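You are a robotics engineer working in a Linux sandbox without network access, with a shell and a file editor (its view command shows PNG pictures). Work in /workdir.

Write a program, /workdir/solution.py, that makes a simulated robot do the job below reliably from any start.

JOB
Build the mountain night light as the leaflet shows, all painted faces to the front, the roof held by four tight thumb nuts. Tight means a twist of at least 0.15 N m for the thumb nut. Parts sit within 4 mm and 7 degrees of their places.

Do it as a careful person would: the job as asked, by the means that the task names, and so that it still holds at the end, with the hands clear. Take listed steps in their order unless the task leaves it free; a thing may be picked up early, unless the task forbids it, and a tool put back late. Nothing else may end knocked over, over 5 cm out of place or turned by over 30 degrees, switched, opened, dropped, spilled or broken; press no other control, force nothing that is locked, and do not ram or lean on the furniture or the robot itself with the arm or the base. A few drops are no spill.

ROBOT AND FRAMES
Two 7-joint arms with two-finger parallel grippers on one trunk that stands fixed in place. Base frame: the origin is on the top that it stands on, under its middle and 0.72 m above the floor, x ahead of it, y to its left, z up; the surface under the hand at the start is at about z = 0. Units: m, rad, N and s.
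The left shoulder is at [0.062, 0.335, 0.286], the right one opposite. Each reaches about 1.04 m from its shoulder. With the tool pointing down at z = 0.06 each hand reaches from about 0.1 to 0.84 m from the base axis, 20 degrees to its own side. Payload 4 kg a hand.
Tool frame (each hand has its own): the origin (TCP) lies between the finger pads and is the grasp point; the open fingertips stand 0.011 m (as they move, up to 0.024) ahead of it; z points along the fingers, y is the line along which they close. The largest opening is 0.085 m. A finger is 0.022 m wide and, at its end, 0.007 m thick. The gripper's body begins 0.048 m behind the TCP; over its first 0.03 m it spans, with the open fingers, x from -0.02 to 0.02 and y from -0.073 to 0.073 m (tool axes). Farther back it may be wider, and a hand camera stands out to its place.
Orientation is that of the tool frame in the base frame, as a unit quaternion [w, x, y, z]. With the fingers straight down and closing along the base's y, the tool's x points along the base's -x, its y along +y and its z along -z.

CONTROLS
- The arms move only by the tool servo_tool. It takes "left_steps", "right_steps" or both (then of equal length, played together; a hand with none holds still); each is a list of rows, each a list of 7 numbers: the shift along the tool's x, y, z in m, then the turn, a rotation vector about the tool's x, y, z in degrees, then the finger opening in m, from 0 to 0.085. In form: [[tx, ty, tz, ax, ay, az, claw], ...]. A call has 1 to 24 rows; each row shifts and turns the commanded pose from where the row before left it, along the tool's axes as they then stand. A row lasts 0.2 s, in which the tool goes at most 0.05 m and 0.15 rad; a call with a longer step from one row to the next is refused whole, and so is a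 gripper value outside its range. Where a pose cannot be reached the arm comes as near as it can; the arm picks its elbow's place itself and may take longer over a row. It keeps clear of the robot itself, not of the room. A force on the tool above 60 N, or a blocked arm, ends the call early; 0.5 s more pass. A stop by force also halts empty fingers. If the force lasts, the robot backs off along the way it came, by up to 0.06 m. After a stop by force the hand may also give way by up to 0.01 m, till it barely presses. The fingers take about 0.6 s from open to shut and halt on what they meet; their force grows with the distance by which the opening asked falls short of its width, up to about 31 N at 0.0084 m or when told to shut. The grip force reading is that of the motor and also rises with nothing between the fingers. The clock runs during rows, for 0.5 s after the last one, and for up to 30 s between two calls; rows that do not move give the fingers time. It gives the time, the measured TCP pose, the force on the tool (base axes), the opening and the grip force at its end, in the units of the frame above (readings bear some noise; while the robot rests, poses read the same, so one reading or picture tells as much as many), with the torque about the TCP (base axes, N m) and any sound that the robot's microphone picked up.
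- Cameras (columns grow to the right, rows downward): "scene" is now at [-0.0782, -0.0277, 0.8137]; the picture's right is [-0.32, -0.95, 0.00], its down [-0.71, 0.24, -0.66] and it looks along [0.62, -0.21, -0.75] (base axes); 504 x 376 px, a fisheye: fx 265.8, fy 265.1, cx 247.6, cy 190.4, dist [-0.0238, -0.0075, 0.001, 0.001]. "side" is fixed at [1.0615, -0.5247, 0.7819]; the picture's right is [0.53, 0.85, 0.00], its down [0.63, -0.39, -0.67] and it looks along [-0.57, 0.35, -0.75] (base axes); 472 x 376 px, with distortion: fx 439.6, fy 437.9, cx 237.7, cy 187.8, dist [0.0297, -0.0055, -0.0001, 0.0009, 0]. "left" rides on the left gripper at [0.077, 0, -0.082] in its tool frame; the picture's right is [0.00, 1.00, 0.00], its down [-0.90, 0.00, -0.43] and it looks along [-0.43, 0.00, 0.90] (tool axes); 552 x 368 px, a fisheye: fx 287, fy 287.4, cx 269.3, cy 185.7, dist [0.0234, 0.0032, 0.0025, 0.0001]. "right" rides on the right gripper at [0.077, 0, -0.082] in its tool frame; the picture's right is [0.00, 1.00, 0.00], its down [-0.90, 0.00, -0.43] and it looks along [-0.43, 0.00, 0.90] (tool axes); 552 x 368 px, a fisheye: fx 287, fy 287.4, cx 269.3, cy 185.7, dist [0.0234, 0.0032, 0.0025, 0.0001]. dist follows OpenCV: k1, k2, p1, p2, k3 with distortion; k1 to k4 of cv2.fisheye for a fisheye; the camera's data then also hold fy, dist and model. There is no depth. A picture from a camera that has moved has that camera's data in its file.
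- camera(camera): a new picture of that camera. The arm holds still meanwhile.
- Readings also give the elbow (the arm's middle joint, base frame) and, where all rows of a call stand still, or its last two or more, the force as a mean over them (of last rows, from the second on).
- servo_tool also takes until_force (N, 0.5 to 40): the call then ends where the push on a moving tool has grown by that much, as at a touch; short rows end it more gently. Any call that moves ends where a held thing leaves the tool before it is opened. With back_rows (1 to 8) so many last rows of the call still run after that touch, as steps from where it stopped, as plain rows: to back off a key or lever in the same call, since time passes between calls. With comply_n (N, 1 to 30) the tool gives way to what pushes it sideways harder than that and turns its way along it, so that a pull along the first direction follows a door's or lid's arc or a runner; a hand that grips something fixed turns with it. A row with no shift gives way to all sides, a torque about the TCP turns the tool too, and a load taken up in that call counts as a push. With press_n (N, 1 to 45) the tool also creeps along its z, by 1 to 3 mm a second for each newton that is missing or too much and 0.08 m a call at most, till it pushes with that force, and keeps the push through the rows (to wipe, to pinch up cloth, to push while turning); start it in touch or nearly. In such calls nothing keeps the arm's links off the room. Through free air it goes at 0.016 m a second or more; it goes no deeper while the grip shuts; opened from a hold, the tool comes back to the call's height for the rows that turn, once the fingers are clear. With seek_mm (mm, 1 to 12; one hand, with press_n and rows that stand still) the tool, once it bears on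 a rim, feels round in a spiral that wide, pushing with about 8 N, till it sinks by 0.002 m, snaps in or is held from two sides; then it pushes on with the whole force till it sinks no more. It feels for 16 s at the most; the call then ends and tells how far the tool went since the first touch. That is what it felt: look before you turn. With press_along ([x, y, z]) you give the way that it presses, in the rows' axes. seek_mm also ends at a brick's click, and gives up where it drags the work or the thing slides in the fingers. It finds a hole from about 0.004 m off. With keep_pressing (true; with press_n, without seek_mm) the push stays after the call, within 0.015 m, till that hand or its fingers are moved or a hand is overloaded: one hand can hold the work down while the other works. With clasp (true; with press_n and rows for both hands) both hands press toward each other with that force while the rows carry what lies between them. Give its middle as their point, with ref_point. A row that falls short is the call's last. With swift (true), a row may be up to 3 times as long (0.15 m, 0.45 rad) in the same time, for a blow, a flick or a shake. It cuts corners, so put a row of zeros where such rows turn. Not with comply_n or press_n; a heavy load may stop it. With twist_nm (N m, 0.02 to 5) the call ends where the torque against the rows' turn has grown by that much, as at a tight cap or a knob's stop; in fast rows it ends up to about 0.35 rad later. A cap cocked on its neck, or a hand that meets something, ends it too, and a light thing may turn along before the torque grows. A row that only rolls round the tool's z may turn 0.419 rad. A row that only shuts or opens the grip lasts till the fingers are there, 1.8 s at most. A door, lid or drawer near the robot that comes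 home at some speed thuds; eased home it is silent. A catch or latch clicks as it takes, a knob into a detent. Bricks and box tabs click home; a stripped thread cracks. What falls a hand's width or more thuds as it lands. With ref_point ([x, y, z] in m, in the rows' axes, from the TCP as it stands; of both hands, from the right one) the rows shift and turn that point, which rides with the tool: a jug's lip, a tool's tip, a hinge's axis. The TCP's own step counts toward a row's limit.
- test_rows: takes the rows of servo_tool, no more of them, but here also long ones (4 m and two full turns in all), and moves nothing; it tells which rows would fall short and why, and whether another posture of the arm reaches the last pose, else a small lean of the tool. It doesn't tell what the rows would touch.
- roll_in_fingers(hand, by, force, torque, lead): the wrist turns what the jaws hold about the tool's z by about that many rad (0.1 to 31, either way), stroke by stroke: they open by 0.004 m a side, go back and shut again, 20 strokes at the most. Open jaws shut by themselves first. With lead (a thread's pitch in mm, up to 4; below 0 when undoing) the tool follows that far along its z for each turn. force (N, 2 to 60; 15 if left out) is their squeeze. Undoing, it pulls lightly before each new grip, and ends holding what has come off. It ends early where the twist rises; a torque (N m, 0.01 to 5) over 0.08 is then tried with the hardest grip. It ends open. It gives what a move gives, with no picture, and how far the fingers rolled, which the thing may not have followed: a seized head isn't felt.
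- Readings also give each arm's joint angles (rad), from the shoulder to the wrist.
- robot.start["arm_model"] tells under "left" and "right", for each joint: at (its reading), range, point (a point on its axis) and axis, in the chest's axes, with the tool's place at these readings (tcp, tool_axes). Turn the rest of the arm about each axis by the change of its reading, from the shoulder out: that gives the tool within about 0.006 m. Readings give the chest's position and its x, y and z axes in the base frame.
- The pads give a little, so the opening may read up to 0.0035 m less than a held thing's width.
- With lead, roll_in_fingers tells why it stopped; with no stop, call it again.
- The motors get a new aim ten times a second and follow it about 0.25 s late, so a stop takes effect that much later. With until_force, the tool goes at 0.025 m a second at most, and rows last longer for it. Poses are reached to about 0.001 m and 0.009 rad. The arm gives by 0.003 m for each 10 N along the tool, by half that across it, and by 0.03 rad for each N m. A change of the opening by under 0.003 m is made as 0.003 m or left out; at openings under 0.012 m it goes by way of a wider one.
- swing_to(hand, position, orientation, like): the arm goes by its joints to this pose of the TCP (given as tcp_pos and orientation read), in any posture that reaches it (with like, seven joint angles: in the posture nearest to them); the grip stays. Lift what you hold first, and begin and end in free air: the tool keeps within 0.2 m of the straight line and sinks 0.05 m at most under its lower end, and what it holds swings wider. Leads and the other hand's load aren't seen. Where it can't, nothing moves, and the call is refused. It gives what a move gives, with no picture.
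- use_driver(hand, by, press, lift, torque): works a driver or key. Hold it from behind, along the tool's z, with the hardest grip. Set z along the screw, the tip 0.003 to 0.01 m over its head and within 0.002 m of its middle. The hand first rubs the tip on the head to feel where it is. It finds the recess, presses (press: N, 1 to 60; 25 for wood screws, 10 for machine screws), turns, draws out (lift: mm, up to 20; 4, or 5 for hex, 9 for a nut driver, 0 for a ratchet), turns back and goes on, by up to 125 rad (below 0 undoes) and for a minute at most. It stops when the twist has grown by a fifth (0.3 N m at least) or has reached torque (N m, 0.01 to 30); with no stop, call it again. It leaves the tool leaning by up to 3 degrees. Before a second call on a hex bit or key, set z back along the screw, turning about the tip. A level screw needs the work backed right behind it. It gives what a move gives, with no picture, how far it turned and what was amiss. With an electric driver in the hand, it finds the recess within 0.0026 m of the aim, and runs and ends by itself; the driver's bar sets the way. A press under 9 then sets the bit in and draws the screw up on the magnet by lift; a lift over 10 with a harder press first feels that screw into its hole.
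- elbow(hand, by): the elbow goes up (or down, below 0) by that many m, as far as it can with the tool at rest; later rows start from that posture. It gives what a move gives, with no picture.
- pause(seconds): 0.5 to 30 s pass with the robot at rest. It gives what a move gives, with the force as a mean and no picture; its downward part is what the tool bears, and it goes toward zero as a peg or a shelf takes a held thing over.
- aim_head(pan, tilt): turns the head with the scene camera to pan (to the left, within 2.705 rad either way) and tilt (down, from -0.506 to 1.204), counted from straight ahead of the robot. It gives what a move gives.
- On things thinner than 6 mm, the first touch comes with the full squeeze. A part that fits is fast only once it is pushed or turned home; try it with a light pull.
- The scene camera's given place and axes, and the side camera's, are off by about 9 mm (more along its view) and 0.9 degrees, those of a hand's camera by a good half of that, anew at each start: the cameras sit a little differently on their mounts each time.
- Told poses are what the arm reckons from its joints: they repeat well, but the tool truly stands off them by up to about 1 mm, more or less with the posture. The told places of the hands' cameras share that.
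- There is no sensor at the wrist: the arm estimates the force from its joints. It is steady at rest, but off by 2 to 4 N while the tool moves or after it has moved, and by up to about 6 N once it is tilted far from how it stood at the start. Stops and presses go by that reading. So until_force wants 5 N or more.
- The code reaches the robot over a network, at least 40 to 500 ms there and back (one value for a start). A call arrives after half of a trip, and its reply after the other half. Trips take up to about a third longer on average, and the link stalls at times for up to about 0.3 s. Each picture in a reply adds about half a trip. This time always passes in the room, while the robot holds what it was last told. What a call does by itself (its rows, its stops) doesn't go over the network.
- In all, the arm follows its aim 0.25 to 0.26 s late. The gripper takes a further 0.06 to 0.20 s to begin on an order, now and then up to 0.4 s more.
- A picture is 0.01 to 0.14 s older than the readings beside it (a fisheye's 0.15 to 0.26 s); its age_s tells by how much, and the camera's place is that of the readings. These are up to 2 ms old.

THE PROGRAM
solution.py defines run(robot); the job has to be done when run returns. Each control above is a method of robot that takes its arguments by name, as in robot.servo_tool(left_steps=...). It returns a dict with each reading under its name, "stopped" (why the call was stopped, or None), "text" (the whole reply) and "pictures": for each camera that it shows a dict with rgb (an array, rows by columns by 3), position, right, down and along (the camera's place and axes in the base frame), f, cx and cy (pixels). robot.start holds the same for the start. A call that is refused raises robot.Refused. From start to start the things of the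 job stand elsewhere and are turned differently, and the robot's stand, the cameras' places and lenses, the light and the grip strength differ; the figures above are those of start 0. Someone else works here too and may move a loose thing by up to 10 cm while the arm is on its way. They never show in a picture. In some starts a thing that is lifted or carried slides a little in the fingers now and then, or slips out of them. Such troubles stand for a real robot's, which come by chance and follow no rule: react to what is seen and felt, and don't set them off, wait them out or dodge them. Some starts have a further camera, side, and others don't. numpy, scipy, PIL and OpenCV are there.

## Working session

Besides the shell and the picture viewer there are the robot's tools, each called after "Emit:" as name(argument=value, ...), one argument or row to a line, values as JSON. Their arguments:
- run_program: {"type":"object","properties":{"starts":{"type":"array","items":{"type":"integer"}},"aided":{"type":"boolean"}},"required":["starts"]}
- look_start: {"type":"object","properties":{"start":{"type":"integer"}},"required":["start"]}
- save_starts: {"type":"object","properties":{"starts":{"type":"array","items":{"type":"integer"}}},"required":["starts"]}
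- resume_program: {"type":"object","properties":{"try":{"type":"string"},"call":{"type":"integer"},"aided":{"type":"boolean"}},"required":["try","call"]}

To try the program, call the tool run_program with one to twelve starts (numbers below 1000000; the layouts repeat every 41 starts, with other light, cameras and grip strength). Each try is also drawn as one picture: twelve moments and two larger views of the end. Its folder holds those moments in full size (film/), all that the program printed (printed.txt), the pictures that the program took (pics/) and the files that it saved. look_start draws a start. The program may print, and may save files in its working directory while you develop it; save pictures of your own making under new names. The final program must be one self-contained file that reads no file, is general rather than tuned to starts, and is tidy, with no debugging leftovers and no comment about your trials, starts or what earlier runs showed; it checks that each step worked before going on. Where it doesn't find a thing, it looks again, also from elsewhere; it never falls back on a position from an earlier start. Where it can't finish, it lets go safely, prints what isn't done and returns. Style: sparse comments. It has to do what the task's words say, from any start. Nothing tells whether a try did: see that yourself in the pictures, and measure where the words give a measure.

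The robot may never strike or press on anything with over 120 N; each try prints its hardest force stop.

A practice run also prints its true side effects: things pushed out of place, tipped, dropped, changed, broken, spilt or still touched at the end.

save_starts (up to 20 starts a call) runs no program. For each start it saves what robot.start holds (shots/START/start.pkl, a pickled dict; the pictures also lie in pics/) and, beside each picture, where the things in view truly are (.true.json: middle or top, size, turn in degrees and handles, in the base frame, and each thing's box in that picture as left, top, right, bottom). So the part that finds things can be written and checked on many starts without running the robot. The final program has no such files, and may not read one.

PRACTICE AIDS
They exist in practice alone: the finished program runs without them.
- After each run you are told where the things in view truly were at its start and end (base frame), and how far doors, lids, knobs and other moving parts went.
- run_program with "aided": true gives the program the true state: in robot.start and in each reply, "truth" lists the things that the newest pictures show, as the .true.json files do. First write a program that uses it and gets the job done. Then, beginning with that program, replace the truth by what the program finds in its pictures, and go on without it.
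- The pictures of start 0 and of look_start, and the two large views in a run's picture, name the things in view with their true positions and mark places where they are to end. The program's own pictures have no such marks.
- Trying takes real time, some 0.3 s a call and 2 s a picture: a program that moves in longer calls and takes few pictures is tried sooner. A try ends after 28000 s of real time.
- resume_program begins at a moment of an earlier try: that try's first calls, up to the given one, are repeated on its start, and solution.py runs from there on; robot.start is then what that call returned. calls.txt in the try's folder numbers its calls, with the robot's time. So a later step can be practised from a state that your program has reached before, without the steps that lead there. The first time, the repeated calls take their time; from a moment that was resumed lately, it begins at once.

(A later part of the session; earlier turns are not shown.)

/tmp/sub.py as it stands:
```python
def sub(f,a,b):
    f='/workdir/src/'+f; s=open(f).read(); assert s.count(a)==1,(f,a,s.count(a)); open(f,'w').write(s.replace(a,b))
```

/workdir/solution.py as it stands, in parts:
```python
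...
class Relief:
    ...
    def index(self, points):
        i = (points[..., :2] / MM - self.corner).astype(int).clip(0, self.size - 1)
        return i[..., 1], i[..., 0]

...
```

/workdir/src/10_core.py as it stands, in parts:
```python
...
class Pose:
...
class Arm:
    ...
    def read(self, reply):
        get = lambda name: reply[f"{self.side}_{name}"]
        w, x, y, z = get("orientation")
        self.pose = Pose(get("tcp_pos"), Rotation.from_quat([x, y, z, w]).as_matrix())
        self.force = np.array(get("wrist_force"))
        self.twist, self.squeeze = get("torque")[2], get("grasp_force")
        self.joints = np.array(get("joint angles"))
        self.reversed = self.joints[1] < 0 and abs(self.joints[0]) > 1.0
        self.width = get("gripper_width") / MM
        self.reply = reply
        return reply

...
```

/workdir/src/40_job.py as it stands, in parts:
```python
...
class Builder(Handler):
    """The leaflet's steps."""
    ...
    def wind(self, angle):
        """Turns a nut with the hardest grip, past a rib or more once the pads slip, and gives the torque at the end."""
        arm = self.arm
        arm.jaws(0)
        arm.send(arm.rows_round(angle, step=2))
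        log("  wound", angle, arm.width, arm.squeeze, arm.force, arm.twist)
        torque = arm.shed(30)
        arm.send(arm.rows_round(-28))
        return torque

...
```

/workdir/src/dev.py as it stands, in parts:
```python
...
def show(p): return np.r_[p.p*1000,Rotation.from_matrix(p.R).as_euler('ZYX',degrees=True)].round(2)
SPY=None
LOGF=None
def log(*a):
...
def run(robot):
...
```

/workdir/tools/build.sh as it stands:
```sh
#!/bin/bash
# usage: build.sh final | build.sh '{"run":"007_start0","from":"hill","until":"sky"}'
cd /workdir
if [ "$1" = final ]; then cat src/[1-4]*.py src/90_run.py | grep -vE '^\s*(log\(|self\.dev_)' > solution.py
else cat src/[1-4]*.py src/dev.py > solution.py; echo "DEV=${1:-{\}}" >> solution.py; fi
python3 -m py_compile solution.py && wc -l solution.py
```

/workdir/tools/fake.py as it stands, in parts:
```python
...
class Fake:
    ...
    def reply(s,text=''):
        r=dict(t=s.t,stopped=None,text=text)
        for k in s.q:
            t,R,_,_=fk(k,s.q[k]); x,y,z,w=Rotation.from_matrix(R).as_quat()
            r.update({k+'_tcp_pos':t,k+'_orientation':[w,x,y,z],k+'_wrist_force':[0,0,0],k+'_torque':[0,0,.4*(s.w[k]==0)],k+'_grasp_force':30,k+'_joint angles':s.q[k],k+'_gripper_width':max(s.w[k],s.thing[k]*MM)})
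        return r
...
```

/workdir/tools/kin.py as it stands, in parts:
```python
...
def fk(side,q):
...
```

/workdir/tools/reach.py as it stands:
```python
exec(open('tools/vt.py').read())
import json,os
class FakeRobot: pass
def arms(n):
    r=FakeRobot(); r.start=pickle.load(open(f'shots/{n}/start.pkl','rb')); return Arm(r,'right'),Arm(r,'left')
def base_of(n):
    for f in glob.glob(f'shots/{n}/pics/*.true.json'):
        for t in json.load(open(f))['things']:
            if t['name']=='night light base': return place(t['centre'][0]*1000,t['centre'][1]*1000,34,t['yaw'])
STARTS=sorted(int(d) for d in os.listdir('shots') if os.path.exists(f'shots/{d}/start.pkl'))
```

```bash
cd /workdir && timeout 300 python3 tools/fake.py 0 3 9 2>&1 | grep -v "^Nut" | cut -c1-120; tools/build.sh final && python3 tools/lint.py; grep -n "DEV\|log(\|dev_\|truth\|open(" solution.py; awk 'length>120' solution.py; cat tools/lint.py | head -30; sed -n '/    def wind(self/,$p' solution.py; head -12 tools/fake.py | cut -c1-200; tail -22 tools/fake.py | cut -c1-260
```

```text
0 3 right 1125 {'jump': (42, 'title plate'), 'swivel': (33, 'light bar'), 'j6': (108, 'tightening nut 1'), '-j6': (-19, 
3 40 left 1097 {'jump': (17, 'pillar 2'), 'swivel': (65, 'survey'), 'j6': (104, 'tightening nut 1'), '-j6': (-8, 'tighte
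9 6 right 1124 {'jump': (17, 'pillar 4'), 'swivel': (57, 'survey'), 'j6': (108, 'tightening nut 1'), '-j6': (-16, 'tight
1755 solution.py
unused ['_', '__call__', '__mul__', 'run', 'squeeze']
undefined []
long []
['    off = np.diff(np.log(rgb + 10), axis=-1) - tint', "# The kit, in millimetres. Each thing's frame has x along its length, y to the back and z up.", '        with suppress(Trouble):  # the robot may cut so hard a press short']
630:    off = np.diff(np.log(rgb + 10), axis=-1) - tint
import ast,builtins,re
s=open('solution.py').read(); t=ast.parse(s)
loads={n.id for n in ast.walk(t) if isinstance(n,ast.Name) and isinstance(n.ctx,ast.Load)}|{n.attr for n in ast.walk(t) if isinstance(n,ast.Attribute) and isinstance(n.ctx,ast.Load)}
stores={n.id for n in ast.walk(t) if isinstance(n,ast.Name) and isinstance(n.ctx,ast.Store)}|{n.name for n in ast.walk(t) if isinstance(n,(ast.FunctionDef,ast.ClassDef,ast.ExceptHandler)) and n.name}|{a.asname or a.name for n in ast.walk(t) if isinstance(n,(ast.Import,ast.ImportFrom)) for a in n.names}|{n.arg for n in ast.walk(t) if isinstance(n,ast.arg)}
attrs={n.attr for n in ast.walk(t) if isinstance(n,ast.Attribute) and isinstance(n.ctx,ast.Store)}
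print('unused',sorted((stores|attrs)-loads))
print('undefined',sorted({n.id for n in ast.walk(t) if isinstance(n,ast.Name)}-stores-set(dir(builtins))))
for f in ast.walk(t):
    if isinstance(f,ast.FunctionDef):
        L={n.id for n in ast.walk(f) if isinstance(n,ast.Name) and isinstance(n.ctx,ast.Load)}; S={n.id for n in ast.walk(f) if isinstance(n,ast.Name) and isinstance(n.ctx,ast.Store)}|{a.arg for a in f.args.args}
        if S-L-{'_'}: print(f.name,S-L-{'_'})
print('long',[(i+1,len(l)) for i,l in enumerate(s.split('\n')) if len(l)>120]); print(re.findall(r'.*(?:DEV|dev_|log\(|#).*',s))
    def wind(self, angle):
        """Turns a nut with the hardest grip, past a rib or more once the pads slip, and gives the torque at the end."""
        arm = self.arm
        arm.jaws(0)
        arm.send(arm.rows_round(angle, step=2))
        torque = arm.shed(30)
        arm.send(arm.rows_round(-28))
        return torque

    def bear_down(self, top):
        """Turns a nut with the fingertips pressed ever harder on its middle, and gives the torques that were read."""
        arm, torques = self.arm, []
        arm.move(top.raised(4))
        arm.jaws(8)
        unloaded = arm.force
        with suppress(Trouble):  # the robot may cut so hard a press short
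            for presses, opening in (((LIGHTLY, 22, 33, 38, 38, 38), 12), ((HARD,) * 3, 15)):
                for press in presses:
                    shift = 0.5 * (top.p - arm.pose.p) + 0.3 * MM * (arm.force - unloaded)
                    arm.send(arm.rows_to(Pose(shift * [1, 1, 0]) * arm.aim * place(yaw=5), turn=2), press_n=press)
                torques.append(arm.shed(opening))
        arm.ease_off(top, HARD)
        return torques

    def turn_tight(self, top):
        """Turns a nut from the side and then from above, and gives the greater of the two mean torques."""
        self.arm.move(top.raised(-9), step=4)
        self.wind(50)
        gripped, pressed = np.mean([self.wind(25) for _ in range(3)]), []
        for _ in range(3):
            pressed += self.bear_down(top)
            torque = max(gripped, np.mean(pressed or 0.0))
            if torque >= TIGHT and len(pressed) > 1:
                break
        return torque

    def tighten(self, rod):
        """Turns a nut tight while the other hand holds the work down."""
        if self.mishaps:
            self.screw_down(rod)
        arm, top, press = self.share_nut(rod)
        self.use(arm)
        self.watch_roof()
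        helper, top, press = self.idle, self.base.pose * top, self.base.pose * press
        arm.claw, helper.claw = 32 * MM, 0.0
        arm.travel(top.raised(8))
        arm.raise_elbow()
        away = helper.within_reach(press * place(z=-120))
        helper.travel(away, 330)
        helper.move(press.raised(8))
        helper.send(helper.rows_still(0, 10), press_n=LIGHTLY, press_along=(-press.R[2]).tolist(), keep_pressing=True)
        torque = self.turn_tight(top)
        helper.ease_off(press, LIGHTLY)
        helper.move(away)
        helper.park()
        if torque < TIGHT:
            raise Trouble("the nut does not come tight")
        print(f"Nut {RODS.index(rod) + 1} is tight: it took about {torque:.2f} N m.")

    def steps(self):
        sheets = [(sheet.name, self.set_sheet, sheet) for sheet in self.sheets]
        yield "survey", self.prepare
        yield from sheets[:7]
        yield "light bar", self.set_bar
        yield from sheets[7:]
        for number, rod in enumerate(RODS, 1):
            yield f"pillar {number}", self.set_pillar, rod
        yield "roof", self.set_roof
        for number, rod in enumerate(RODS, 1):
            yield f"nut {number}", self.set_nut, rod
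            yield f"screwing down nut {number}", self.screw_down, rod
        for number, rod in enumerate(RODS, 1):
            yield f"tightening nut {number}", self.tighten, rod

    def clear_idle(self):
        """Parks the idle arm, after the other if that is in its way."""
        try:
            self.idle.park()
        except Trouble:
            self.arm.park()
            self.idle.park()

    def back_off(self):
        """Draws both hands out of the work."""
        with suppress(Trouble):
            if not self.arm.holding and self.arm.width > self.arm.claw / MM + 2:
                self.arm.jaws(self.arm.width + 8)
            self.clear_idle()
        with suppress(Trouble):
            if self.awkward and self.arm.holding:
                self.put_down(self.source)
            self.awkward = False
            self.arm.move(self.arm.within_reach(self.arm.aim.raised(30)), step=10)
        self.arm.raise_elbow()

    def attempt(self, step, *details):
        """Does a step, and goes at it again after a mishap."""
        self.mishaps, stuck = [], False
        while True:
            try:
                if stuck or self.arm.reversed:
                    self.arm.park()
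                if not self.arm.holding:
                    self.use(self.worker)
                return step(*details)
            except Trouble as trouble:
                stuck = isinstance(trouble, OutOfReach)
                self.mishaps.append(str(trouble))
                self.back_off()
                if len(self.mishaps) > (2 if isinstance(trouble, Missing) else 7):
                    raise

    def finish(self):
        """Puts down what is still held and takes both hands clear."""
        with suppress(Trouble):
            if self.arm.holding:
                self.put_down(self.source)
        for clear in (self.clear_idle, self.arm.park):
            with suppress(Trouble):
                clear()


def run(robot):
    builder = Builder(robot)
    steps = list(builder.steps())
    try:
        while steps:
            builder.attempt(*steps[0][1:])
            name = steps.pop(0)[0]
            if builder.mishaps:
                print(f"Done after a mishap: {name} ({'; '.join(builder.mishaps)}).")
    except (Trouble, robot.Refused) as trouble:
        print(f"Stopped at {steps[0][0]}: {trouble}. Not done: {', '.join(step[0] for step in steps)}.")
    builder.finish()
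"""kinematics-only dry run: python3 tools/fake.py [starts]"""
exec(open('tools/reach.py').read()); exec(open('tools/kin.py').read())
def log(*a):
    if a[0]=='TROUBLE': print(*a)
LIM=np.array(M['left']['range'])
class Fake:
    class Refused(Exception): pass
    def __init__(s,n):
        s.start=pickle.load(open(f'shots/{n}/start.pkl','rb')); s.B=base_of(n); s.t=0; s.step=''; s.notes={}; s.thing=dict(left=0,right=0)
        s.q={k:np.array(s.start[k+'_joint angles']) for k in ('left','right')}; s.cmd={k:Pose(*fk(k,s.q[k])[:2]) for k in s.q}; s.w={k:.085 for k in s.q}
        for k in s.q: s.cmd[k].R=Rotation.from_matrix(s.cmd[k].R).as_matrix()
        s.start.update(s.reply())
Builder.search=search
Builder.refit=lambda *a:True
Builder.dev_save=lambda *a,**k:None
Builder.dev_taken=lambda b: INSPECT and b.arm.part in b.sheets and b.inspect()
_grasp=Arm.grasp
def grasp(a,w,*r): a.robot.thing[a.side]=w; _grasp(a,w,*r)
Arm.grasp=grasp
def lower(b,home,rim,rest): b.arm.feel(home.raised(rest),5); return True
Builder.lower=lower
INSPECT=os.environ.get('INSPECT')
Builder.stroke=lambda b,top,f=Builder.stroke:(b.arm.move(top),f(b,top))[1]
def dry(n):
    global candidates,calibrate
    r=Fake(n); candidates=lambda *a,**k:[(1,r.B)]; calibrate=lambda *a:(Pose(),r.B,0); b=Builder(r)
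    for name,step,*a in b.steps():
        r.step=name
        try:
            b.attempt(step,*a)
        except Trouble as e: r.notes['TROUBLE']=(name,str(e)); break
    print(n,round(r.B.yaw),b.arm.side,round(r.t),r.notes,flush=True)
if __name__=='__main__':
    for n in map(int,sys.argv[1:]): dry(n)
```

```bash
cd /workdir && python3 - <<'E'
exec(open('/tmp/sub.py').read())
sub('10_core.py','''        self.twist, self.squeeze = get("torque")[2], get("grasp_force")
''','''        self.twist = get("torque")[2]
''')
sub('dev.py',"SPY=None\n","Arm.squeeze=property(lambda a:a.reply[a.side+'_grasp_force'])\nSPY=None\n")
E
for s in 32 62 64 66; do for n in $(grep SWEEP runs/032_start$s/log.txt | sed 's/\[\([0-9]*\) .*/\1/'); do grep "^$n " runs/032_start$s/trace.txt | cut -c1-100; done; done
tools/build.sh '{}' && timeout 100 python3 tools/fake.py 1 | tail -1 | cut -c1-100; tools/build.sh final && python3 tools/lint.py; head -3 tools/reach.py | cut -c1-150; sed -n '/^if __name__/q;p' tools/fake.py > /tmp/fk.py; cat >> /tmp/fk.py <<'E'
r=Fake(4); candidates=lambda *a,**k:[(1,r.B)]; calibrate=lambda *a:(Pose(),r.B,0); run(r); print('t',r.t)
E
timeout 200 python3 /tmp/fk.py; rm -rf src_033; cp -r src src_033; cp solution.py src_033/final.txt
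```

```text
370 1044.8 servo_tool {'right_steps': 8} [0.379, -0.0133, 0.2256] [0.6, 0.2, 0.1] [-0.05, -0.02, -0.
427 1147.6 servo_tool {'left_steps': 9} [0.4996, 0.0869, 0.1997] [-0.9, 1.1, -0.8] [-0.06, 0.05, -0.
483 1247.0 servo_tool {'right_steps': 8} [0.4576, -0.0983, 0.2254] [0.5, 0.6, -2.0] [-0.1, -0.1, 0.0
540 1349.7 servo_tool {'left_steps': 9} [0.5781, -0.0037, 0.1918] [-0.1, 1.2, -0.8] [-0.14, 0.04, -0
398 1112.9 servo_tool {'left_steps': 9} [0.3774, -0.1145, 0.1981] [-0.8, 1.8, -0.4] [-0.34, -0.22, 0
456 1220.6 servo_tool {'left_steps': 8} [0.5323, -0.0945, 0.225] [0.5, 2.5, 0.2] [-0.38, 0.2, 0.02] 
512 1319.0 servo_tool {'right_steps': 8} [0.3878, -0.2241, 0.225] [-1.2, -0.1, -2.3] [0.22, -0.1, 0.
567 1412.5 servo_tool {'right_steps': 9} [0.5504, -0.2115, 0.1971] [-0.8, -0.2, -2.4] [0.32, -0.11, 
360 1073.2 servo_tool {'left_steps': 9} [0.4038, -0.1473, 0.1951] [-0.5, -0.2, 0.8] [0.0, -0.22, -0.
416 1175.5 servo_tool {'right_steps': 8} [0.5599, -0.1441, 0.2253] [-0.9, 1.0, -1.3] [-0.1, -0.21, -
470 1270.8 servo_tool {'right_steps': 8} [0.3996, -0.2564, 0.2248] [0.3, 1.5, -1.1] [-0.24, 0.09, -0
524 1365.2 servo_tool {'right_steps': 8} [0.5563, -0.2614, 0.2249] [0.1, 0.4, -0.8] [-0.18, -0.03, -
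478 1187.2 servo_tool {'right_steps': 8} [0.3591, -0.0381, 0.2044] [-1.1, -1.1, -0.3] [0.15, -0.25, 
536 1289.5 servo_tool {'left_steps': 9} [0.4831, 0.0557, 0.199] [-1.0, 0.0, 0.1] [-0.07, -0.31, -0.2
591 1383.6 servo_tool {'right_steps': 8} [0.4313, -0.129, 0.225] [-0.4, -0.9, 0.1] [0.16, -0.14, -0.
650 1490.8 servo_tool {'right_steps': 9} [0.5579, -0.0265, 0.1946] [0.7, 0.6, 0.4] [-0.07, -0.09, -0
1887 solution.py
1755 solution.py
unused ['_', '__call__', '__mul__', 'run']
undefined []
long []
['    off = np.diff(np.log(rgb + 10), axis=-1) - tint', "# The kit, in millimetres. Each thing's frame has x along its length, y to the back and z up.", '        with suppress(Trouble):  # the robot may cut so hard a press short']
exec(open('tools/vt.py').read())
import json,os
class FakeRobot: pass
Traceback (most recent call last):
  File "/workdir/tools/fake.py", line 79, in <module>
    for n in map(int,sys.argv[1:]): dry(n)
                                    ~~~^^^
  File "/workdir/tools/fake.py", line 75, in dry
    b.attempt(step,*a)
    ~~~~~~~~~^^^^^^^^^
  File "src/40_job.py", line 307, in attempt
    return step(*details)
  File "src/40_job.py", line 51, in set_sheet
    self.take(sheet, seats[0], self.choose(sheet.holds, *seats))
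    ~~~~~~~~~^^^^^^^^^^^^^^^^^^^^^^^^^^^^^^^^^^^^^^^^^^^^^^^^^^^
  File "src/38_hands.py", line 57, in take
    arm.grasp(part.width)
    ~~~~~~~~~^^^^^^^^^^^^
  File "/workdir/tools/fake.py", line 63, in grasp
    def grasp(a,w,*r): a.robot.thing[a.side]=w; _grasp(a,w,*r)
                                                ~~~~~~^^^^^^^^
  File "src/10_core.py", line 280, in grasp
    log("  gripped", show(self.aim.inv() * self.pose), self.width, self.squeeze, self.force)
                                                                   ^^^^^^^^^^^^
AttributeError: 'Arm' object has no attribute 'squeeze'
Traceback (most recent call last):
  File "/tmp/fk.py", line 78, in <module>
    r=Fake(4); candidates=lambda *a,**k:[(1,r.B)]; calibrate=lambda *a:(Pose(),r.B,0); run(r); print('t',r.t)
                                                                                       ^^^
NameError: name 'run' is not defined
```

```bash
cd /workdir && cat tools/vt.py | head -8; sed -i 's/self.width, self.squeeze, self.force/self.width, self.force/' src/10_core.py; sed -i 's/arm.width, arm.squeeze, /arm.width, /' src/40_job.py; tools/build.sh final; cmp solution.py src_033/final.txt && python3 - <<'E'
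src=open('/workdir/tools/fake.py').read(); r=open('/workdir/tools/reach.py').read()
code="exec(open('tools/vt.py').read()); exec(compile(open('solution.py').read(),'solution.py','exec'))\n"+r[r.index('import json'):].split("if __name__")[0]+src[src.index("exec(open('tools/kin"):src.index("if __name__")]
code+="""
del log
for n in (4,1):
    r=Fake(n); candidates=lambda *a,**k:[(1,r.B)]; calibrate=lambda *a:(Pose(),r.B,0); run(r); print('t',r.t,Builder.wind.__code__.co_filename)
"""
open('/tmp/fk.py','w').write(code)
E
timeout 300 python3 /tmp/fk.py; cp src/*.py src_033/
```

```text
import sys,pickle,time,glob; sys.path.insert(0,'tools')
import cam
from cam import sheet,save,grid
import numpy as np
np.set_printoptions(suppress=True,precision=2,linewidth=170)
for f in sorted(glob.glob('src/[1-4]*.py')): exec(compile(open(f).read(),f,'exec'))
def show(p): return np.r_[p.p*1000,Rotation.from_matrix(p.R).as_euler('ZYX',degrees=True)].round(2)
def draw(shot,model=None,pose=None,fit=None,s=2,blockers=(),box=None):
1755 solution.py
Nut 1 is tight: it took about 0.40 N m.
Nut 2 is tight: it took about 0.40 N m.
Nut 3 is tight: it took about 0.40 N m.
Nut 4 is tight: it took about 0.40 N m.
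t 1144.0000000000955 solution.py
Nut 1 is tight: it took about 0.40 N m.
Nut 2 is tight: it took about 0.40 N m.
Nut 3 is tight: it took about 0.40 N m.
Nut 4 is tight: it took about 0.40 N m.
t 1129.0000000000928 solution.py
```

Emit:
run_program(
  starts=[205,206,207,208,209,210,211,212,213,214,215,216],
  aided=false,
)

```text
start 205: the program ran to its end; ended at 1787 s after 826 calls; force stops 0; side effects: none; picture: runs/033_start205/film.png
truly, at the start (base frame, m): night light base middle [0.512, -0.171, 0.079], turned 3.0 degrees; title plate middle [0.277, -0.301, 0.022], turned 3.0 degrees; tent figure middle [0.517, -0.297, 0.029], turned 3.0 degrees; pine figure middle [0.459, -0.3, 0.035], turned 3.0 degrees; cabin figure middle [0.577, -0.295, 0.03], turned 3.0 degrees; forest panel middle [0.276, -0.264, 0.037], turned 3.0 degrees; hill panel middle [0.274, -0.227, 0.042], turned 3.0 degrees; mountain panel middle [0.272, -0.19, 0.054], turned 3.0 degrees; sky panel middle [0.271, -0.153, 0.063], turned 3.0 degrees; side screen middle [0.269, -0.114, 0.063], turned 3.0 degrees; side screen middle [0.267, -0.075, 0.063], turned 3.0 degrees; light bar middle [0.507, -0.056, 0.021], turned 3.0 degrees; night light roof middle [0.729, -0.104, 0.034], turned 3.0 degrees; corner pillar middle [0.664, -0.221, 0.058], turned 3.0 degrees; corner pillar middle [0.712, -0.219, 0.058], turned 3.0 degrees; corner pillar middle [0.76, -0.217, 0.058], turned 3.0 degrees
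truly, at the end (base frame, m): night light base middle [0.516, -0.171, 0.079], turned 1.0 degrees; title plate middle [0.517, -0.23, 0.036], turned 1.0 degrees; tent figure middle [0.516, -0.209, 0.043], turned 1.0 degrees; pine figure middle [0.475, -0.21, 0.049], turned 1.0 degrees; cabin figure middle [0.557, -0.208, 0.044], turned 1.0 degrees; forest panel middle [0.516, -0.189, 0.051], turned 1.0 degrees; hill panel middle [0.516, -0.168, 0.056], turned 1.0 degrees; mountain panel middle [0.515, -0.149, 0.068], turned 1.0 degrees; sky panel middle [0.515, -0.112, 0.077], turned 1.0 degrees; side screen middle [0.438, -0.172, 0.077], turned 91.0 degrees; side screen middle [0.594, -0.169, 0.077], turned 91.0 degrees; light bar middle [0.515, -0.13, 0.035], turned 1.0 degrees; night light roof middle [0.516, -0.17, 0.147], turned 1.0 degrees; corner pillar middle [0.44, -0.23, 0.084], turned 2.0 degrees; corner pillar middle [0.437, -0.114, 0.084], turned 1.0 degrees; corner pillar middle [0.595, -0.226, 0.084], turned 2.0 degrees
Done after a mishap: light bar (it does not go in).
Done after a mishap: nut 2 (the fingers did not close on it).
Nut 1 is tight: it took about 0.32 N m.
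Nut 2 is tight: it took about 0.36 N m.
Nut 3 is tight: it took about 0.35 N m.
Nut 4 is tight: it took about 0.31 N m.

start 206: the program ran to its end; ended at 1579 s after 758 calls; force stops 0; side effects: light nut0 on the floor; picture: runs/033_start206/film.png
truly, at the start (base frame, m): night light base middle [0.511, -0.171, 0.079], turned 3.0 degrees; title plate middle [0.277, -0.302, 0.022], turned 3.0 degrees; tent figure middle [0.517, -0.298, 0.029], turned 3.0 degrees; pine figure middle [0.459, -0.301, 0.035], turned 3.0 degrees; cabin figure middle [0.577, -0.295, 0.03], turned 3.0 degrees; forest panel middle [0.275, -0.265, 0.037], turned 3.0 degrees; hill panel middle [0.274, -0.228, 0.042], turned 3.0 degrees; mountain panel middle [0.272, -0.191, 0.054], turned 3.0 degrees; sky panel middle [0.27, -0.154, 0.063], turned 3.0 degrees; side screen middle [0.268, -0.115, 0.063], turned 3.0 degrees; side screen middle [0.267, -0.076, 0.063], turned 3.0 degrees; light bar middle [0.506, -0.056, 0.021], turned 3.0 degrees; night light roof middle [0.728, -0.104, 0.034], turned 3.0 degrees; corner pillar middle [0.664, -0.221, 0.058], turned 3.0 degrees; corner pillar middle [0.712, -0.219, 0.058], turned 3.0 degrees; corner pillar middle [0.76, -0.217, 0.058], turned 3.0 degrees
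truly, at the end (base frame, m): night light base middle [0.513, -0.169, 0.079], turned 1.0 degrees; title plate middle [0.514, -0.229, 0.036], turned 1.0 degrees; tent figure middle [0.514, -0.208, 0.043], turned 1.0 degrees; pine figure middle [0.471, -0.208, 0.049], turned 1.0 degrees; cabin figure middle [0.554, -0.207, 0.044], turned 1.0 degrees; forest panel middle [0.514, -0.187, 0.051], turned 0.0 degrees; hill panel middle [0.513, -0.167, 0.056], turned 1.0 degrees; mountain panel middle [0.513, -0.147, 0.068], turned 1.0 degrees; sky panel middle [0.513, -0.11, 0.077], turned 1.0 degrees; side screen middle [0.435, -0.17, 0.077], turned 91.0 degrees; side screen middle [0.591, -0.168, 0.077], turned 91.0 degrees; light bar middle [0.513, -0.129, 0.035], turned 1.0 degrees; night light roof middle [0.513, -0.169, 0.147], turned 1.0 degrees; corner pillar middle [0.435, -0.228, 0.084], turned 2.0 degrees; corner pillar middle [0.59, -0.11, 0.084], turned 1.0 degrees; corner pillar middle [0.592, -0.225, 0.084], turned -3.0 degrees
Done after a mishap: right screen (it does not go in).
Done after a mishap: roof (it does not go in).
Stopped at nut 4: the nut is not in sight. Not done: nut 4, screwing down nut 4, tightening nut 1, tightening nut 2, tightening nut 3, tightening nut 4.

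start 207: the program ran to its end; ended at 1769 s after 745 calls; force stops 0; side effects: none; picture: runs/033_start207/film.png
truly, at the start (base frame, m): night light base middle [0.448, -0.028, 0.079], turned 41.0 degrees; title plate middle [0.344, -0.276, 0.022], turned 41.0 degrees; tent figure middle [0.531, -0.124, 0.029], turned 41.0 degrees; pine figure middle [0.487, -0.162, 0.035], turned 41.0 degrees; cabin figure middle [0.576, -0.085, 0.03], turned 41.0 degrees; forest panel middle [0.32, -0.248, 0.037], turned 41.0 degrees; hill panel middle [0.296, -0.22, 0.042], turned 41.0 degrees; mountain panel middle [0.272, -0.192, 0.054], turned 41.0 degrees; sky panel middle [0.248, -0.164, 0.063], turned 41.0 degrees; side screen middle [0.222, -0.134, 0.063], turned 41.0 degrees; side screen middle [0.197, -0.105, 0.063], turned 41.0 degrees; light bar middle [0.372, 0.059, 0.021], turned 41.0 degrees; night light roof middle [0.577, 0.159, 0.034], turned 41.0 degrees; corner pillar middle [0.598, 0.027, 0.058], turned 41.0 degrees; corner pillar middle [0.635, 0.058, 0.058], turned 41.0 degrees; corner pillar middle [0.671, 0.09, 0.058], turned 41.0 degrees
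truly, at the end (base frame, m): night light base middle [0.454, -0.029, 0.079], turned 39.0 degrees; title plate middle [0.492, -0.076, 0.036], turned 38.0 degrees; tent figure middle [0.478, -0.06, 0.043], turned 39.0 degrees; pine figure middle [0.446, -0.086, 0.049], turned 39.0 degrees; cabin figure middle [0.51, -0.034, 0.044], turned 39.0 degrees; forest panel middle [0.465, -0.043, 0.051], turned 39.0 degrees; hill panel middle [0.453, -0.028, 0.056], turned 39.0 degrees; mountain panel middle [0.44, -0.012, 0.068], turned 39.0 degrees; sky panel middle [0.418, 0.017, 0.077], turned 39.0 degrees; side screen middle [0.393, -0.078, 0.077], turned -51.0 degrees; side screen middle [0.515, 0.019, 0.077], turned -51.0 degrees; light bar middle [0.428, 0.002, 0.035], turned 39.0 degrees; night light roof middle [0.454, -0.029, 0.147], turned 39.0 degrees; corner pillar middle [0.357, -0.033, 0.084], turned 39.0 degrees; corner pillar middle [0.479, 0.065, 0.084], turned 39.0 degrees; corner pillar middle [0.429, -0.123, 0.084], turned 38.0 degrees
Nut 1 is tight: it took about 0.27 N m.
Nut 2 is tight: it took about 0.31 N m.
Nut 3 is tight: it took about 0.25 N m.
Nut 4 is tight: it took about 0.28 N m.

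start 208: the program ran to its end; ended at 1942 s after 729 calls; force stops 0; side effects: none; picture: runs/033_start208/film.png
truly, at the start (base frame, m): night light base middle [0.495, 0.005, 0.079], turned 40.0 degrees; title plate middle [0.389, -0.242, 0.022], turned 40.0 degrees; tent figure middle [0.576, -0.092, 0.029], turned 40.0 degrees; pine figure middle [0.532, -0.13, 0.035], turned 40.0 degrees; cabin figure middle [0.622, -0.053, 0.03], turned 40.0 degrees; forest panel middle [0.365, -0.213, 0.037], turned 40.0 degrees; hill panel middle [0.341, -0.185, 0.042], turned 40.0 degrees; mountain panel middle [0.317, -0.157, 0.054], turned 40.0 degrees; sky panel middle [0.293, -0.129, 0.063], turned 40.0 degrees; side screen middle [0.268, -0.099, 0.063], turned 40.0 degrees; side screen middle [0.243, -0.069, 0.063], turned 40.0 degrees; light bar middle [0.42, 0.093, 0.021], turned 40.0 degrees; night light roof middle [0.626, 0.19, 0.034], turned 40.0 degrees; corner pillar middle [0.646, 0.058, 0.058], turned 40.0 degrees; corner pillar middle [0.683, 0.089, 0.058], turned 40.0 degrees; corner pillar middle [0.719, 0.12, 0.058], turned 40.0 degrees
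truly, at the end (base frame, m): night light base middle [0.499, 0.005, 0.079], turned 39.0 degrees; title plate middle [0.537, -0.041, 0.036], turned 39.0 degrees; tent figure middle [0.524, -0.026, 0.043], turned 39.0 degrees; pine figure middle [0.492, -0.052, 0.049], turned 39.0 degrees; cabin figure middle [0.555, 0.0, 0.044], turned 39.0 degrees; forest panel middle [0.51, -0.009, 0.051], turned 39.0 degrees; hill panel middle [0.498, 0.006, 0.056], turned 39.0 degrees; mountain panel middle [0.485, 0.022, 0.068], turned 39.0 degrees; sky panel middle [0.463, 0.051, 0.077], turned 39.0 degrees; side screen middle [0.439, -0.044, 0.077], turned -51.0 degrees; side screen middle [0.56, 0.054, 0.077], turned -51.0 degrees; light bar middle [0.474, 0.036, 0.035], turned 39.0 degrees; night light roof middle [0.5, 0.005, 0.147], turned 39.0 degrees; corner pillar middle [0.403, 0.001, 0.084], turned 38.0 degrees; corner pillar middle [0.523, 0.099, 0.084], turned 40.0 degrees; corner pillar middle [0.476, -0.089, 0.084], turned 39.0 degrees
Nut 1 is tight: it took about 0.23 N m.
Nut 2 is tight: it took about 0.28 N m.
Nut 3 is tight: it took about 0.22 N m.
Nut 4 is tight: it took about 0.23 N m.

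start 209: the program ran to its end; ended at 2383 s after 1032 calls; force stops 0; side effects: none; picture: runs/033_start209/film.png
truly, at the start (base frame, m): night light base middle [0.469, -0.137, 0.079], turned 3.0 degrees; title plate middle [0.236, -0.27, 0.022], turned 3.0 degrees; tent figure middle [0.476, -0.264, 0.029], turned 3.0 degrees; pine figure middle [0.418, -0.267, 0.035], turned 3.0 degrees; cabin figure middle [0.536, -0.26, 0.03], turned 3.0 degrees; forest panel middle [0.234, -0.234, 0.037], turned 3.0 degrees; hill panel middle [0.232, -0.197, 0.042], turned 3.0 degrees; mountain panel middle [0.23, -0.16, 0.054], turned 3.0 degrees; sky panel middle [0.228, -0.123, 0.063], turned 3.0 degrees; side screen middle [0.225, -0.084, 0.063], turned 3.0 degrees; side screen middle [0.223, -0.045, 0.063], turned 3.0 degrees; light bar middle [0.462, -0.022, 0.021], turned 3.0 degrees; night light roof middle [0.685, -0.067, 0.034], turned 3.0 degrees; corner pillar middle [0.622, -0.185, 0.058], turned 3.0 degrees; corner pillar middle [0.67, -0.182, 0.058], turned 3.0 degrees; corner pillar middle [0.718, -0.179, 0.058], turned 3.0 degrees
truly, at the end (base frame, m): night light base middle [0.474, -0.142, 0.079], turned 2.0 degrees; title plate middle [0.476, -0.202, 0.036], turned 1.0 degrees; tent figure middle [0.475, -0.181, 0.043], turned 2.0 degrees; pine figure middle [0.434, -0.182, 0.049], turned 2.0 degrees; cabin figure middle [0.515, -0.18, 0.044], turned 2.0 degrees; forest panel middle [0.475, -0.16, 0.051], turned 1.0 degrees; hill panel middle [0.474, -0.14, 0.056], turned 2.0 degrees; mountain panel middle [0.473, -0.12, 0.068], turned 2.0 degrees; sky panel middle [0.472, -0.083, 0.077], turned 1.0 degrees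; side screen middle [0.396, -0.144, 0.077], turned 92.0 degrees; side screen middle [0.552, -0.14, 0.077], turned 92.0 degrees; light bar middle [0.473, -0.101, 0.035], turned 2.0 degrees; night light roof middle [0.473, -0.142, 0.147], turned 2.0 degrees; corner pillar middle [0.398, -0.203, 0.084], turned 2.0 degrees; corner pillar middle [0.394, -0.087, 0.084], turned 3.0 degrees; corner pillar middle [0.554, -0.197, 0.084], turned 2.0 degrees
Done after a mishap: title plate (it does not go in).
Done after a mishap: forest (it does not go in).
Done after a mishap: left screen (it does not go in).
Done after a mishap: right screen (it slipped out of the fingers).
Done after a mishap: roof (it does not go in).
Nut 1 is tight: it took about 0.23 N m.
Nut 2 is tight: it took about 0.29 N m.
Nut 3 is tight: it took about 0.31 N m.
Nut 4 is tight: it took about 0.17 N m.

start 210: the program ran to its end; ended at 1718 s after 780 calls; force stops 0; side effects: none; picture: runs/033_start210/film.png
truly, at the start (base frame, m): night light base middle [0.522, -0.201, 0.079], turned -2.0 degrees; title plate middle [0.278, -0.312, 0.022], turned -2.0 degrees; tent figure middle [0.518, -0.327, 0.029], turned -2.0 degrees; pine figure middle [0.46, -0.325, 0.035], turned -2.0 degrees; cabin figure middle [0.578, -0.33, 0.03], turned -2.0 degrees; forest panel middle [0.279, -0.275, 0.037], turned -2.0 degrees; hill panel middle [0.281, -0.238, 0.042], turned -2.0 degrees; mountain panel middle [0.282, -0.201, 0.054], turned -2.0 degrees; sky panel middle [0.283, -0.164, 0.063], turned -2.0 degrees; side screen middle [0.285, -0.125, 0.063], turned -2.0 degrees; side screen middle [0.286, -0.086, 0.063], turned -2.0 degrees; light bar middle [0.526, -0.086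, 0.021], turned -2.0 degrees; night light roof middle [0.744, -0.151, 0.034], turned -2.0 degrees; corner pillar middle [0.67, -0.263, 0.058], turned -2.0 degrees; corner pillar middle [0.718, -0.264, 0.058], turned -2.0 degrees; corner pillar middle [0.766, -0.266, 0.058], turned -2.0 degrees
truly, at the end (base frame, m): night light base middle [0.529, -0.203, 0.079], turned -3.0 degrees; title plate middle [0.525, -0.263, 0.036], turned -3.0 degrees; tent figure middle [0.526, -0.242, 0.043], turned -3.0 degrees; pine figure middle [0.485, -0.24, 0.049], turned -3.0 degrees; cabin figure middle [0.567, -0.244, 0.044], turned -3.0 degrees; forest panel middle [0.527, -0.221, 0.051], turned -4.0 degrees; hill panel middle [0.529, -0.201, 0.056], turned -4.0 degrees; mountain panel middle [0.53, -0.181, 0.068], turned -4.0 degrees; sky panel middle [0.533, -0.144, 0.077], turned -4.0 degrees; side screen middle [0.451, -0.198, 0.077], turned 87.0 degrees; side screen middle [0.607, -0.208, 0.077], turned 87.0 degrees; light bar middle [0.532, -0.162, 0.035], turned -4.0 degrees; night light roof middle [0.529, -0.203, 0.147], turned -4.0 degrees; corner pillar middle [0.454, -0.141, 0.084], turned -8.0 degrees; corner pillar middle [0.447, -0.256, 0.084], turned -4.0 degrees; corner pillar middle [0.603, -0.266, 0.084], turned -3.0 degrees
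Done after a mishap: nut 1 (the fingers did not close on it).
Nut 1 is tight: it took about 0.26 N m.
Nut 2 is tight: it took about 0.21 N m.
Nut 3 is tight: it took about 0.17 N m.
Nut 4 is tight: it took about 0.27 N m.

start 211: the program ran to its end; ended at 2070 s after 896 calls; force stops 0; side effects: none; picture: runs/033_start211/film.png
truly, at the start (base frame, m): night light base middle [0.488, 0.003, 0.079], turned 46.0 degrees; title plate middle [0.405, -0.252, 0.022], turned 46.0 degrees; tent figure middle [0.578, -0.086, 0.029], turned 46.0 degrees; pine figure middle [0.538, -0.127, 0.035], turned 46.0 degrees; cabin figure middle [0.62, -0.043, 0.03], turned 46.0 degrees; forest panel middle [0.379, -0.226, 0.037], turned 46.0 degrees; hill panel middle [0.353, -0.2, 0.042], turned 46.0 degrees; mountain panel middle [0.326, -0.174, 0.054], turned 46.0 degrees; sky panel middle [0.3, -0.149, 0.063], turned 46.0 degrees; side screen middle [0.272, -0.121, 0.063], turned 46.0 degrees; side screen middle [0.244, -0.094, 0.063], turned 46.0 degrees; light bar middle [0.406, 0.084, 0.021], turned 46.0 degrees; night light roof middle [0.601, 0.2, 0.034], turned 46.0 degrees; corner pillar middle [0.633, 0.07, 0.058], turned 46.0 degrees; corner pillar middle [0.667, 0.105, 0.058], turned 46.0 degrees; corner pillar middle [0.701, 0.139, 0.058], turned 46.0 degrees
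truly, at the end (base frame, m): night light base middle [0.495, 0.003, 0.079], turned 43.0 degrees; title plate middle [0.536, -0.04, 0.036], turned 43.0 degrees; tent figure middle [0.521, -0.026, 0.043], turned 43.0 degrees; pine figure middle [0.491, -0.054, 0.049], turned 43.0 degrees; cabin figure middle [0.55, 0.002, 0.044], turned 43.0 degrees; forest panel middle [0.507, -0.01, 0.051], turned 43.0 degrees; hill panel middle [0.493, 0.004, 0.056], turned 43.0 degrees; mountain panel middle [0.48, 0.019, 0.068], turned 43.0 degrees; sky panel middle [0.455, 0.046, 0.077], turned 43.0 degrees; side screen middle [0.438, -0.05, 0.077], turned -47.0 degrees; side screen middle [0.551, 0.057, 0.077], turned -47.0 degrees; light bar middle [0.467, 0.033, 0.035], turned 43.0 degrees; night light roof middle [0.495, 0.003, 0.147], turned 43.0 degrees; corner pillar middle [0.398, -0.008, 0.084], turned 43.0 degrees; corner pillar middle [0.511, 0.099, 0.084], turned 43.0 degrees; corner pillar middle [0.478, -0.092, 0.084], turned 44.0 degrees
Done after a mishap: cabin (it slipped out of the fingers).
Done after a mishap: hill (it slipped out of the fingers).
Done after a mishap: right screen (it does not go in).
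Done after a mishap: nut 3 (it slipped out of the fingers).
Nut 1 is tight: it took about 0.22 N m.
Nut 2 is tight: it took about 0.15 N m.
Nut 3 is tight: it took about 0.27 N m.
Nut 4 is tight: it took about 0.22 N m.

start 212: the program ran to its end; ended at 2064 s after 933 calls; force stops 0; side effects: none; picture: runs/033_start212/film.png
truly, at the start (base frame, m): night light base middle [0.492, 0.023, 0.079], turned 51.0 degrees; title plate middle [0.435, -0.239, 0.022], turned 51.0 degrees; tent figure middle [0.591, -0.057, 0.029], turned 51.0 degrees; pine figure middle [0.554, -0.102, 0.035], turned 51.0 degrees; cabin figure middle [0.629, -0.01, 0.03], turned 51.0 degrees; forest panel middle [0.406, -0.216, 0.037], turned 51.0 degrees; hill panel middle [0.377, -0.193, 0.042], turned 51.0 degrees; mountain panel middle [0.348, -0.169, 0.054], turned 51.0 degrees; sky panel middle [0.32, -0.146, 0.063], turned 51.0 degrees; side screen middle [0.289, -0.122, 0.063], turned 51.0 degrees; side screen middle [0.259, -0.097, 0.063], turned 51.0 degrees; light bar middle [0.403, 0.095, 0.021], turned 51.0 degrees; night light roof middle [0.586, 0.23, 0.034], turned 51.0 degrees; corner pillar middle [0.631, 0.104, 0.058], turned 51.0 degrees; corner pillar middle [0.661, 0.141, 0.058], turned 51.0 degrees; corner pillar middle [0.691, 0.178, 0.058], turned 51.0 degrees
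truly, at the end (base frame, m): night light base middle [0.498, 0.023, 0.079], turned 49.0 degrees; title plate middle [0.543, -0.016, 0.036], turned 49.0 degrees; tent figure middle [0.527, -0.002, 0.043], turned 49.0 degrees; pine figure middle [0.5, -0.034, 0.049], turned 49.0 degrees; cabin figure middle [0.553, 0.028, 0.044], turned 49.0 degrees; forest panel middle [0.511, 0.012, 0.051], turned 49.0 degrees; hill panel middle [0.496, 0.025, 0.056], turned 49.0 degrees; mountain panel middle [0.481, 0.037, 0.068], turned 49.0 degrees; sky panel middle [0.453, 0.062, 0.077], turned 49.0 degrees; side screen middle [0.447, -0.036, 0.077], turned -41.0 degrees; side screen middle [0.549, 0.082, 0.077], turned -41.0 degrees; light bar middle [0.467, 0.05, 0.035], turned 49.0 degrees; night light roof middle [0.498, 0.023, 0.147], turned 49.0 degrees; corner pillar middle [0.402, 0.003, 0.084], turned 55.0 degrees; corner pillar middle [0.505, 0.121, 0.084], turned 37.0 degrees; corner pillar middle [0.592, 0.044, 0.084], turned 49.0 degrees
Done after a mishap: sky (it does not go in).
Done after a mishap: left screen (it does not go in).
Done after a mishap: nut 1 (the fingers did not close on it).
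Nut 1 is tight: it took about 0.25 N m.
Nut 2 is tight: it took about 0.30 N m.
Done after a mishap: tightening nut 2 (the nut does not come tight).
Nut 3 is tight: it took about 0.16 N m.
Nut 4 is tight: it took about 0.20 N m.

start 213: the program ran to its end; ended at 1828 s after 816 calls; force stops 0; side effects: none; picture: runs/033_start213/film.png
truly, at the start (base frame, m): night light base middle [0.477, 0.042, 0.079], turned 50.0 degrees; title plate middle [0.415, -0.219, 0.022], turned 50.0 degrees; tent figure middle [0.574, -0.04, 0.029], turned 50.0 degrees; pine figure middle [0.537, -0.084, 0.035], turned 50.0 degrees; cabin figure middle [0.613, 0.006, 0.03], turned 50.0 degrees; forest panel middle [0.386, -0.195, 0.037], turned 50.0 degrees; hill panel middle [0.358, -0.171, 0.042], turned 50.0 degrees; mountain panel middle [0.329, -0.148, 0.054], turned 50.0 degrees; sky panel middle [0.301, -0.124, 0.063], turned 50.0 degrees; side screen middle [0.271, -0.099, 0.063], turned 50.0 degrees; side screen middle [0.241, -0.074, 0.063], turned 50.0 degrees; light bar middle [0.389, 0.116, 0.021], turned 50.0 degrees; night light roof middle [0.575, 0.247, 0.034], turned 50.0 degrees; corner pillar middle [0.617, 0.12, 0.058], turned 50.0 degrees; corner pillar middle [0.648, 0.157, 0.058], turned 50.0 degrees; corner pillar middle [0.679, 0.194, 0.058], turned 50.0 degrees
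truly, at the end (base frame, m): night light base middle [0.484, 0.043, 0.079], turned 47.0 degrees; title plate middle [0.528, 0.002, 0.036], turned 46.0 degrees; tent figure middle [0.512, 0.016, 0.043], turned 47.0 degrees; pine figure middle [0.483, -0.014, 0.049], turned 47.0 degrees; cabin figure middle [0.54, 0.045, 0.044], turned 46.0 degrees; forest panel middle [0.497, 0.031, 0.051], turned 46.0 degrees; hill panel middle [0.482, 0.044, 0.056], turned 46.0 degrees; mountain panel middle [0.468, 0.058, 0.068], turned 46.0 degrees; sky panel middle [0.441, 0.084, 0.077], turned 47.0 degrees; side screen middle [0.431, -0.014, 0.077], turned -43.0 degrees; side screen middle [0.537, 0.099, 0.077], turned -44.0 degrees; light bar middle [0.454, 0.07, 0.035], turned 47.0 degrees; night light roof middle [0.483, 0.043, 0.147], turned 47.0 degrees; corner pillar middle [0.495, 0.14, 0.084], turned 47.0 degrees; corner pillar middle [0.579, 0.06, 0.084], turned 47.0 degrees; corner pillar middle [0.472, -0.054, 0.084], turned 52.0 degrees
Nut 1 is tight: it took about 0.26 N m.
Nut 2 is tight: it took about 0.24 N m.
Nut 3 is tight: it took about 0.25 N m.
Nut 4 is tight: it took about 0.17 N m.

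start 214: the program ran to its end; ended at 1920 s after 751 calls; force stops 0; side effects: none; picture: runs/033_start214/film.png
truly, at the start (base frame, m): night light base middle [0.497, -0.136, 0.079], turned 6.0 degrees; title plate middle [0.27, -0.279, 0.022], turned 6.0 degrees; tent figure middle [0.51, -0.262, 0.029], turned 6.0 degrees; pine figure middle [0.452, -0.268, 0.035], turned 6.0 degrees; cabin figure middle [0.569, -0.256, 0.03], turned 6.0 degrees; forest panel middle [0.266, -0.242, 0.037], turned 6.0 degrees; hill panel middle [0.263, -0.206, 0.042], turned 6.0 degrees; mountain panel middle [0.259, -0.169, 0.054], turned 6.0 degrees; sky panel middle [0.255, -0.132, 0.063], turned 6.0 degrees; side screen middle [0.251, -0.093, 0.063], turned 6.0 degrees; side screen middle [0.248, -0.054, 0.063], turned 6.0 degrees; light bar middle [0.485, -0.021, 0.021], turned 6.0 degrees; night light roof middle [0.71, -0.057, 0.034], turned 6.0 degrees; corner pillar middle [0.652, -0.177, 0.058], turned 6.0 degrees; corner pillar middle [0.7, -0.173, 0.058], turned 6.0 degrees; corner pillar middle [0.747, -0.168, 0.058], turned 6.0 degrees
truly, at the end (base frame, m): night light base middle [0.501, -0.138, 0.079], turned 5.0 degrees; title plate middle [0.506, -0.197, 0.036], turned 5.0 degrees; tent figure middle [0.504, -0.177, 0.043], turned 4.0 degrees; pine figure middle [0.463, -0.18, 0.049], turned 5.0 degrees; cabin figure middle [0.544, -0.173, 0.044], turned 4.0 degrees; forest panel middle [0.502, -0.156, 0.051], turned 5.0 degrees; hill panel middle [0.5, -0.136, 0.056], turned 5.0 degrees; mountain panel middle [0.499, -0.116, 0.068], turned 5.0 degrees; sky panel middle [0.496, -0.079, 0.077], turned 5.0 degrees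; side screen middle [0.423, -0.143, 0.077], turned 95.0 degrees; side screen middle [0.579, -0.131, 0.077], turned 95.0 degrees; light bar middle [0.497, -0.097, 0.035], turned 5.0 degrees; night light roof middle [0.501, -0.137, 0.147], turned 5.0 degrees; corner pillar middle [0.419, -0.086, 0.084], turned 6.0 degrees; corner pillar middle [0.574, -0.074, 0.084], turned 3.0 degrees; corner pillar middle [0.428, -0.202, 0.084], turned 4.0 degrees
Nut 1 is tight: it took about 0.16 N m.
Nut 2 is tight: it took about 0.18 N m.
Nut 3 is tight: it took about 0.35 N m.
Nut 4 is tight: it took about 0.21 N m.

start 215: the program ran to its end; ended at 1943 s after 768 calls; force stops 0; side effects: none; picture: runs/033_start215/film.png
truly, at the start (base frame, m): night light base middle [0.527, -0.16, 0.079], turned 5.0 degrees; title plate middle [0.299, -0.301, 0.022], turned 5.0 degrees; tent figure middle [0.539, -0.286, 0.029], turned 5.0 degrees; pine figure middle [0.481, -0.291, 0.035], turned 5.0 degrees; cabin figure middle [0.599, -0.281, 0.03], turned 5.0 degrees; forest panel middle [0.296, -0.264, 0.037], turned 5.0 degrees; hill panel middle [0.292, -0.227, 0.042], turned 5.0 degrees; mountain panel middle [0.289, -0.19, 0.054], turned 5.0 degrees; sky panel middle [0.286, -0.153, 0.063], turned 5.0 degrees; side screen middle [0.282, -0.115, 0.063], turned 5.0 degrees; side screen middle [0.279, -0.076, 0.063], turned 5.0 degrees; light bar middle [0.517, -0.045, 0.021], turned 5.0 degrees; night light roof middle [0.741, -0.083, 0.034], turned 5.0 degrees; corner pillar middle [0.682, -0.203, 0.058], turned 5.0 degrees; corner pillar middle [0.73, -0.198, 0.058], turned 5.0 degrees; corner pillar middle [0.777, -0.194, 0.058], turned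 5.0 degrees
truly, at the end (base frame, m): night light base middle [0.533, -0.159, 0.079], turned 4.0 degrees; title plate middle [0.537, -0.218, 0.036], turned 4.0 degrees; tent figure middle [0.535, -0.197, 0.043], turned 4.0 degrees; pine figure middle [0.494, -0.201, 0.049], turned 4.0 degrees; cabin figure middle [0.576, -0.194, 0.044], turned 4.0 degrees; forest panel middle [0.534, -0.177, 0.051], turned 4.0 degrees; hill panel middle [0.533, -0.156, 0.056], turned 4.0 degrees; mountain panel middle [0.531, -0.137, 0.068], turned 4.0 degrees; sky panel middle [0.528, -0.1, 0.077], turned 4.0 degrees; side screen middle [0.455, -0.164, 0.077], turned 94.0 degrees; side screen middle [0.61, -0.153, 0.077], turned 94.0 degrees; light bar middle [0.53, -0.118, 0.035], turned 4.0 degrees; night light roof middle [0.533, -0.158, 0.147], turned 4.0 degrees; corner pillar middle [0.606, -0.094, 0.084], turned 6.0 degrees; corner pillar middle [0.459, -0.222, 0.084], turned 2.0 degrees; corner pillar middle [0.615, -0.211, 0.084], turned 5.0 degrees
Nut 1 is tight: it took about 0.23 N m.
Nut 2 is tight: it took about 0.21 N m.
Nut 3 is tight: it took about 0.33 N m.
Nut 4 is tight: it took about 0.23 N m.

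start 216: the program ran to its end; ended at 1737 s after 808 calls; force stops 0; side effects: none; picture: runs/033_start216/film.png
truly, at the start (base frame, m): night light base middle [0.452, -0.011, 0.079], turned 46.0 degrees; title plate middle [0.37, -0.266, 0.022], turned 46.0 degrees; tent figure middle [0.543, -0.099, 0.029], turned 46.0 degrees; pine figure middle [0.502, -0.141, 0.035], turned 46.0 degrees; cabin figure middle [0.584, -0.056, 0.03], turned 46.0 degrees; forest panel middle [0.344, -0.24, 0.037], turned 46.0 degrees; hill panel middle [0.317, -0.215, 0.042], turned 46.0 degrees; mountain panel middle [0.291, -0.189, 0.054], turned 46.0 degrees; sky panel middle [0.264, -0.163, 0.063], turned 46.0 degrees; side screen middle [0.236, -0.136, 0.063], turned 46.0 degrees; side screen middle [0.208, -0.108, 0.063], turned 46.0 degrees; light bar middle [0.369, 0.07, 0.021], turned 46.0 degrees; night light roof middle [0.564, 0.187, 0.034], turned 46.0 degrees; corner pillar middle [0.597, 0.057, 0.058], turned 46.0 degrees; corner pillar middle [0.631, 0.092, 0.058], turned 46.0 degrees; corner pillar middle [0.664, 0.126, 0.058], turned 46.0 degrees
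truly, at the end (base frame, m): night light base middle [0.459, -0.007, 0.079], turned 43.0 degrees; title plate middle [0.5, -0.051, 0.036], turned 43.0 degrees; tent figure middle [0.485, -0.036, 0.043], turned 43.0 degrees; pine figure middle [0.455, -0.064, 0.049], turned 43.0 degrees; cabin figure middle [0.514, -0.009, 0.044], turned 43.0 degrees; forest panel middle [0.471, -0.021, 0.051], turned 42.0 degrees; hill panel middle [0.457, -0.006, 0.056], turned 43.0 degrees; mountain panel middle [0.444, 0.009, 0.068], turned 43.0 degrees; sky panel middle [0.419, 0.036, 0.077], turned 43.0 degrees; side screen middle [0.402, -0.06, 0.077], turned -47.0 degrees; side screen middle [0.516, 0.045, 0.077], turned -47.0 degrees; light bar middle [0.432, 0.023, 0.035], turned 43.0 degrees; night light roof middle [0.459, -0.008, 0.148], turned 43.0 degrees; corner pillar middle [0.363, -0.018, 0.084], turned 42.0 degrees; corner pillar middle [0.477, 0.088, 0.084], turned 47.0 degrees; corner pillar middle [0.441, -0.103, 0.084], turned 38.0 degrees
Done after a mishap: pine (it does not go in).
Nut 1 is tight: it took about 0.28 N m.
Nut 2 is tight: it took about 0.30 N m.
Nut 3 is tight: it took about 0.38 N m.
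Nut 4 is tight: it took about 0.19 N m.
```

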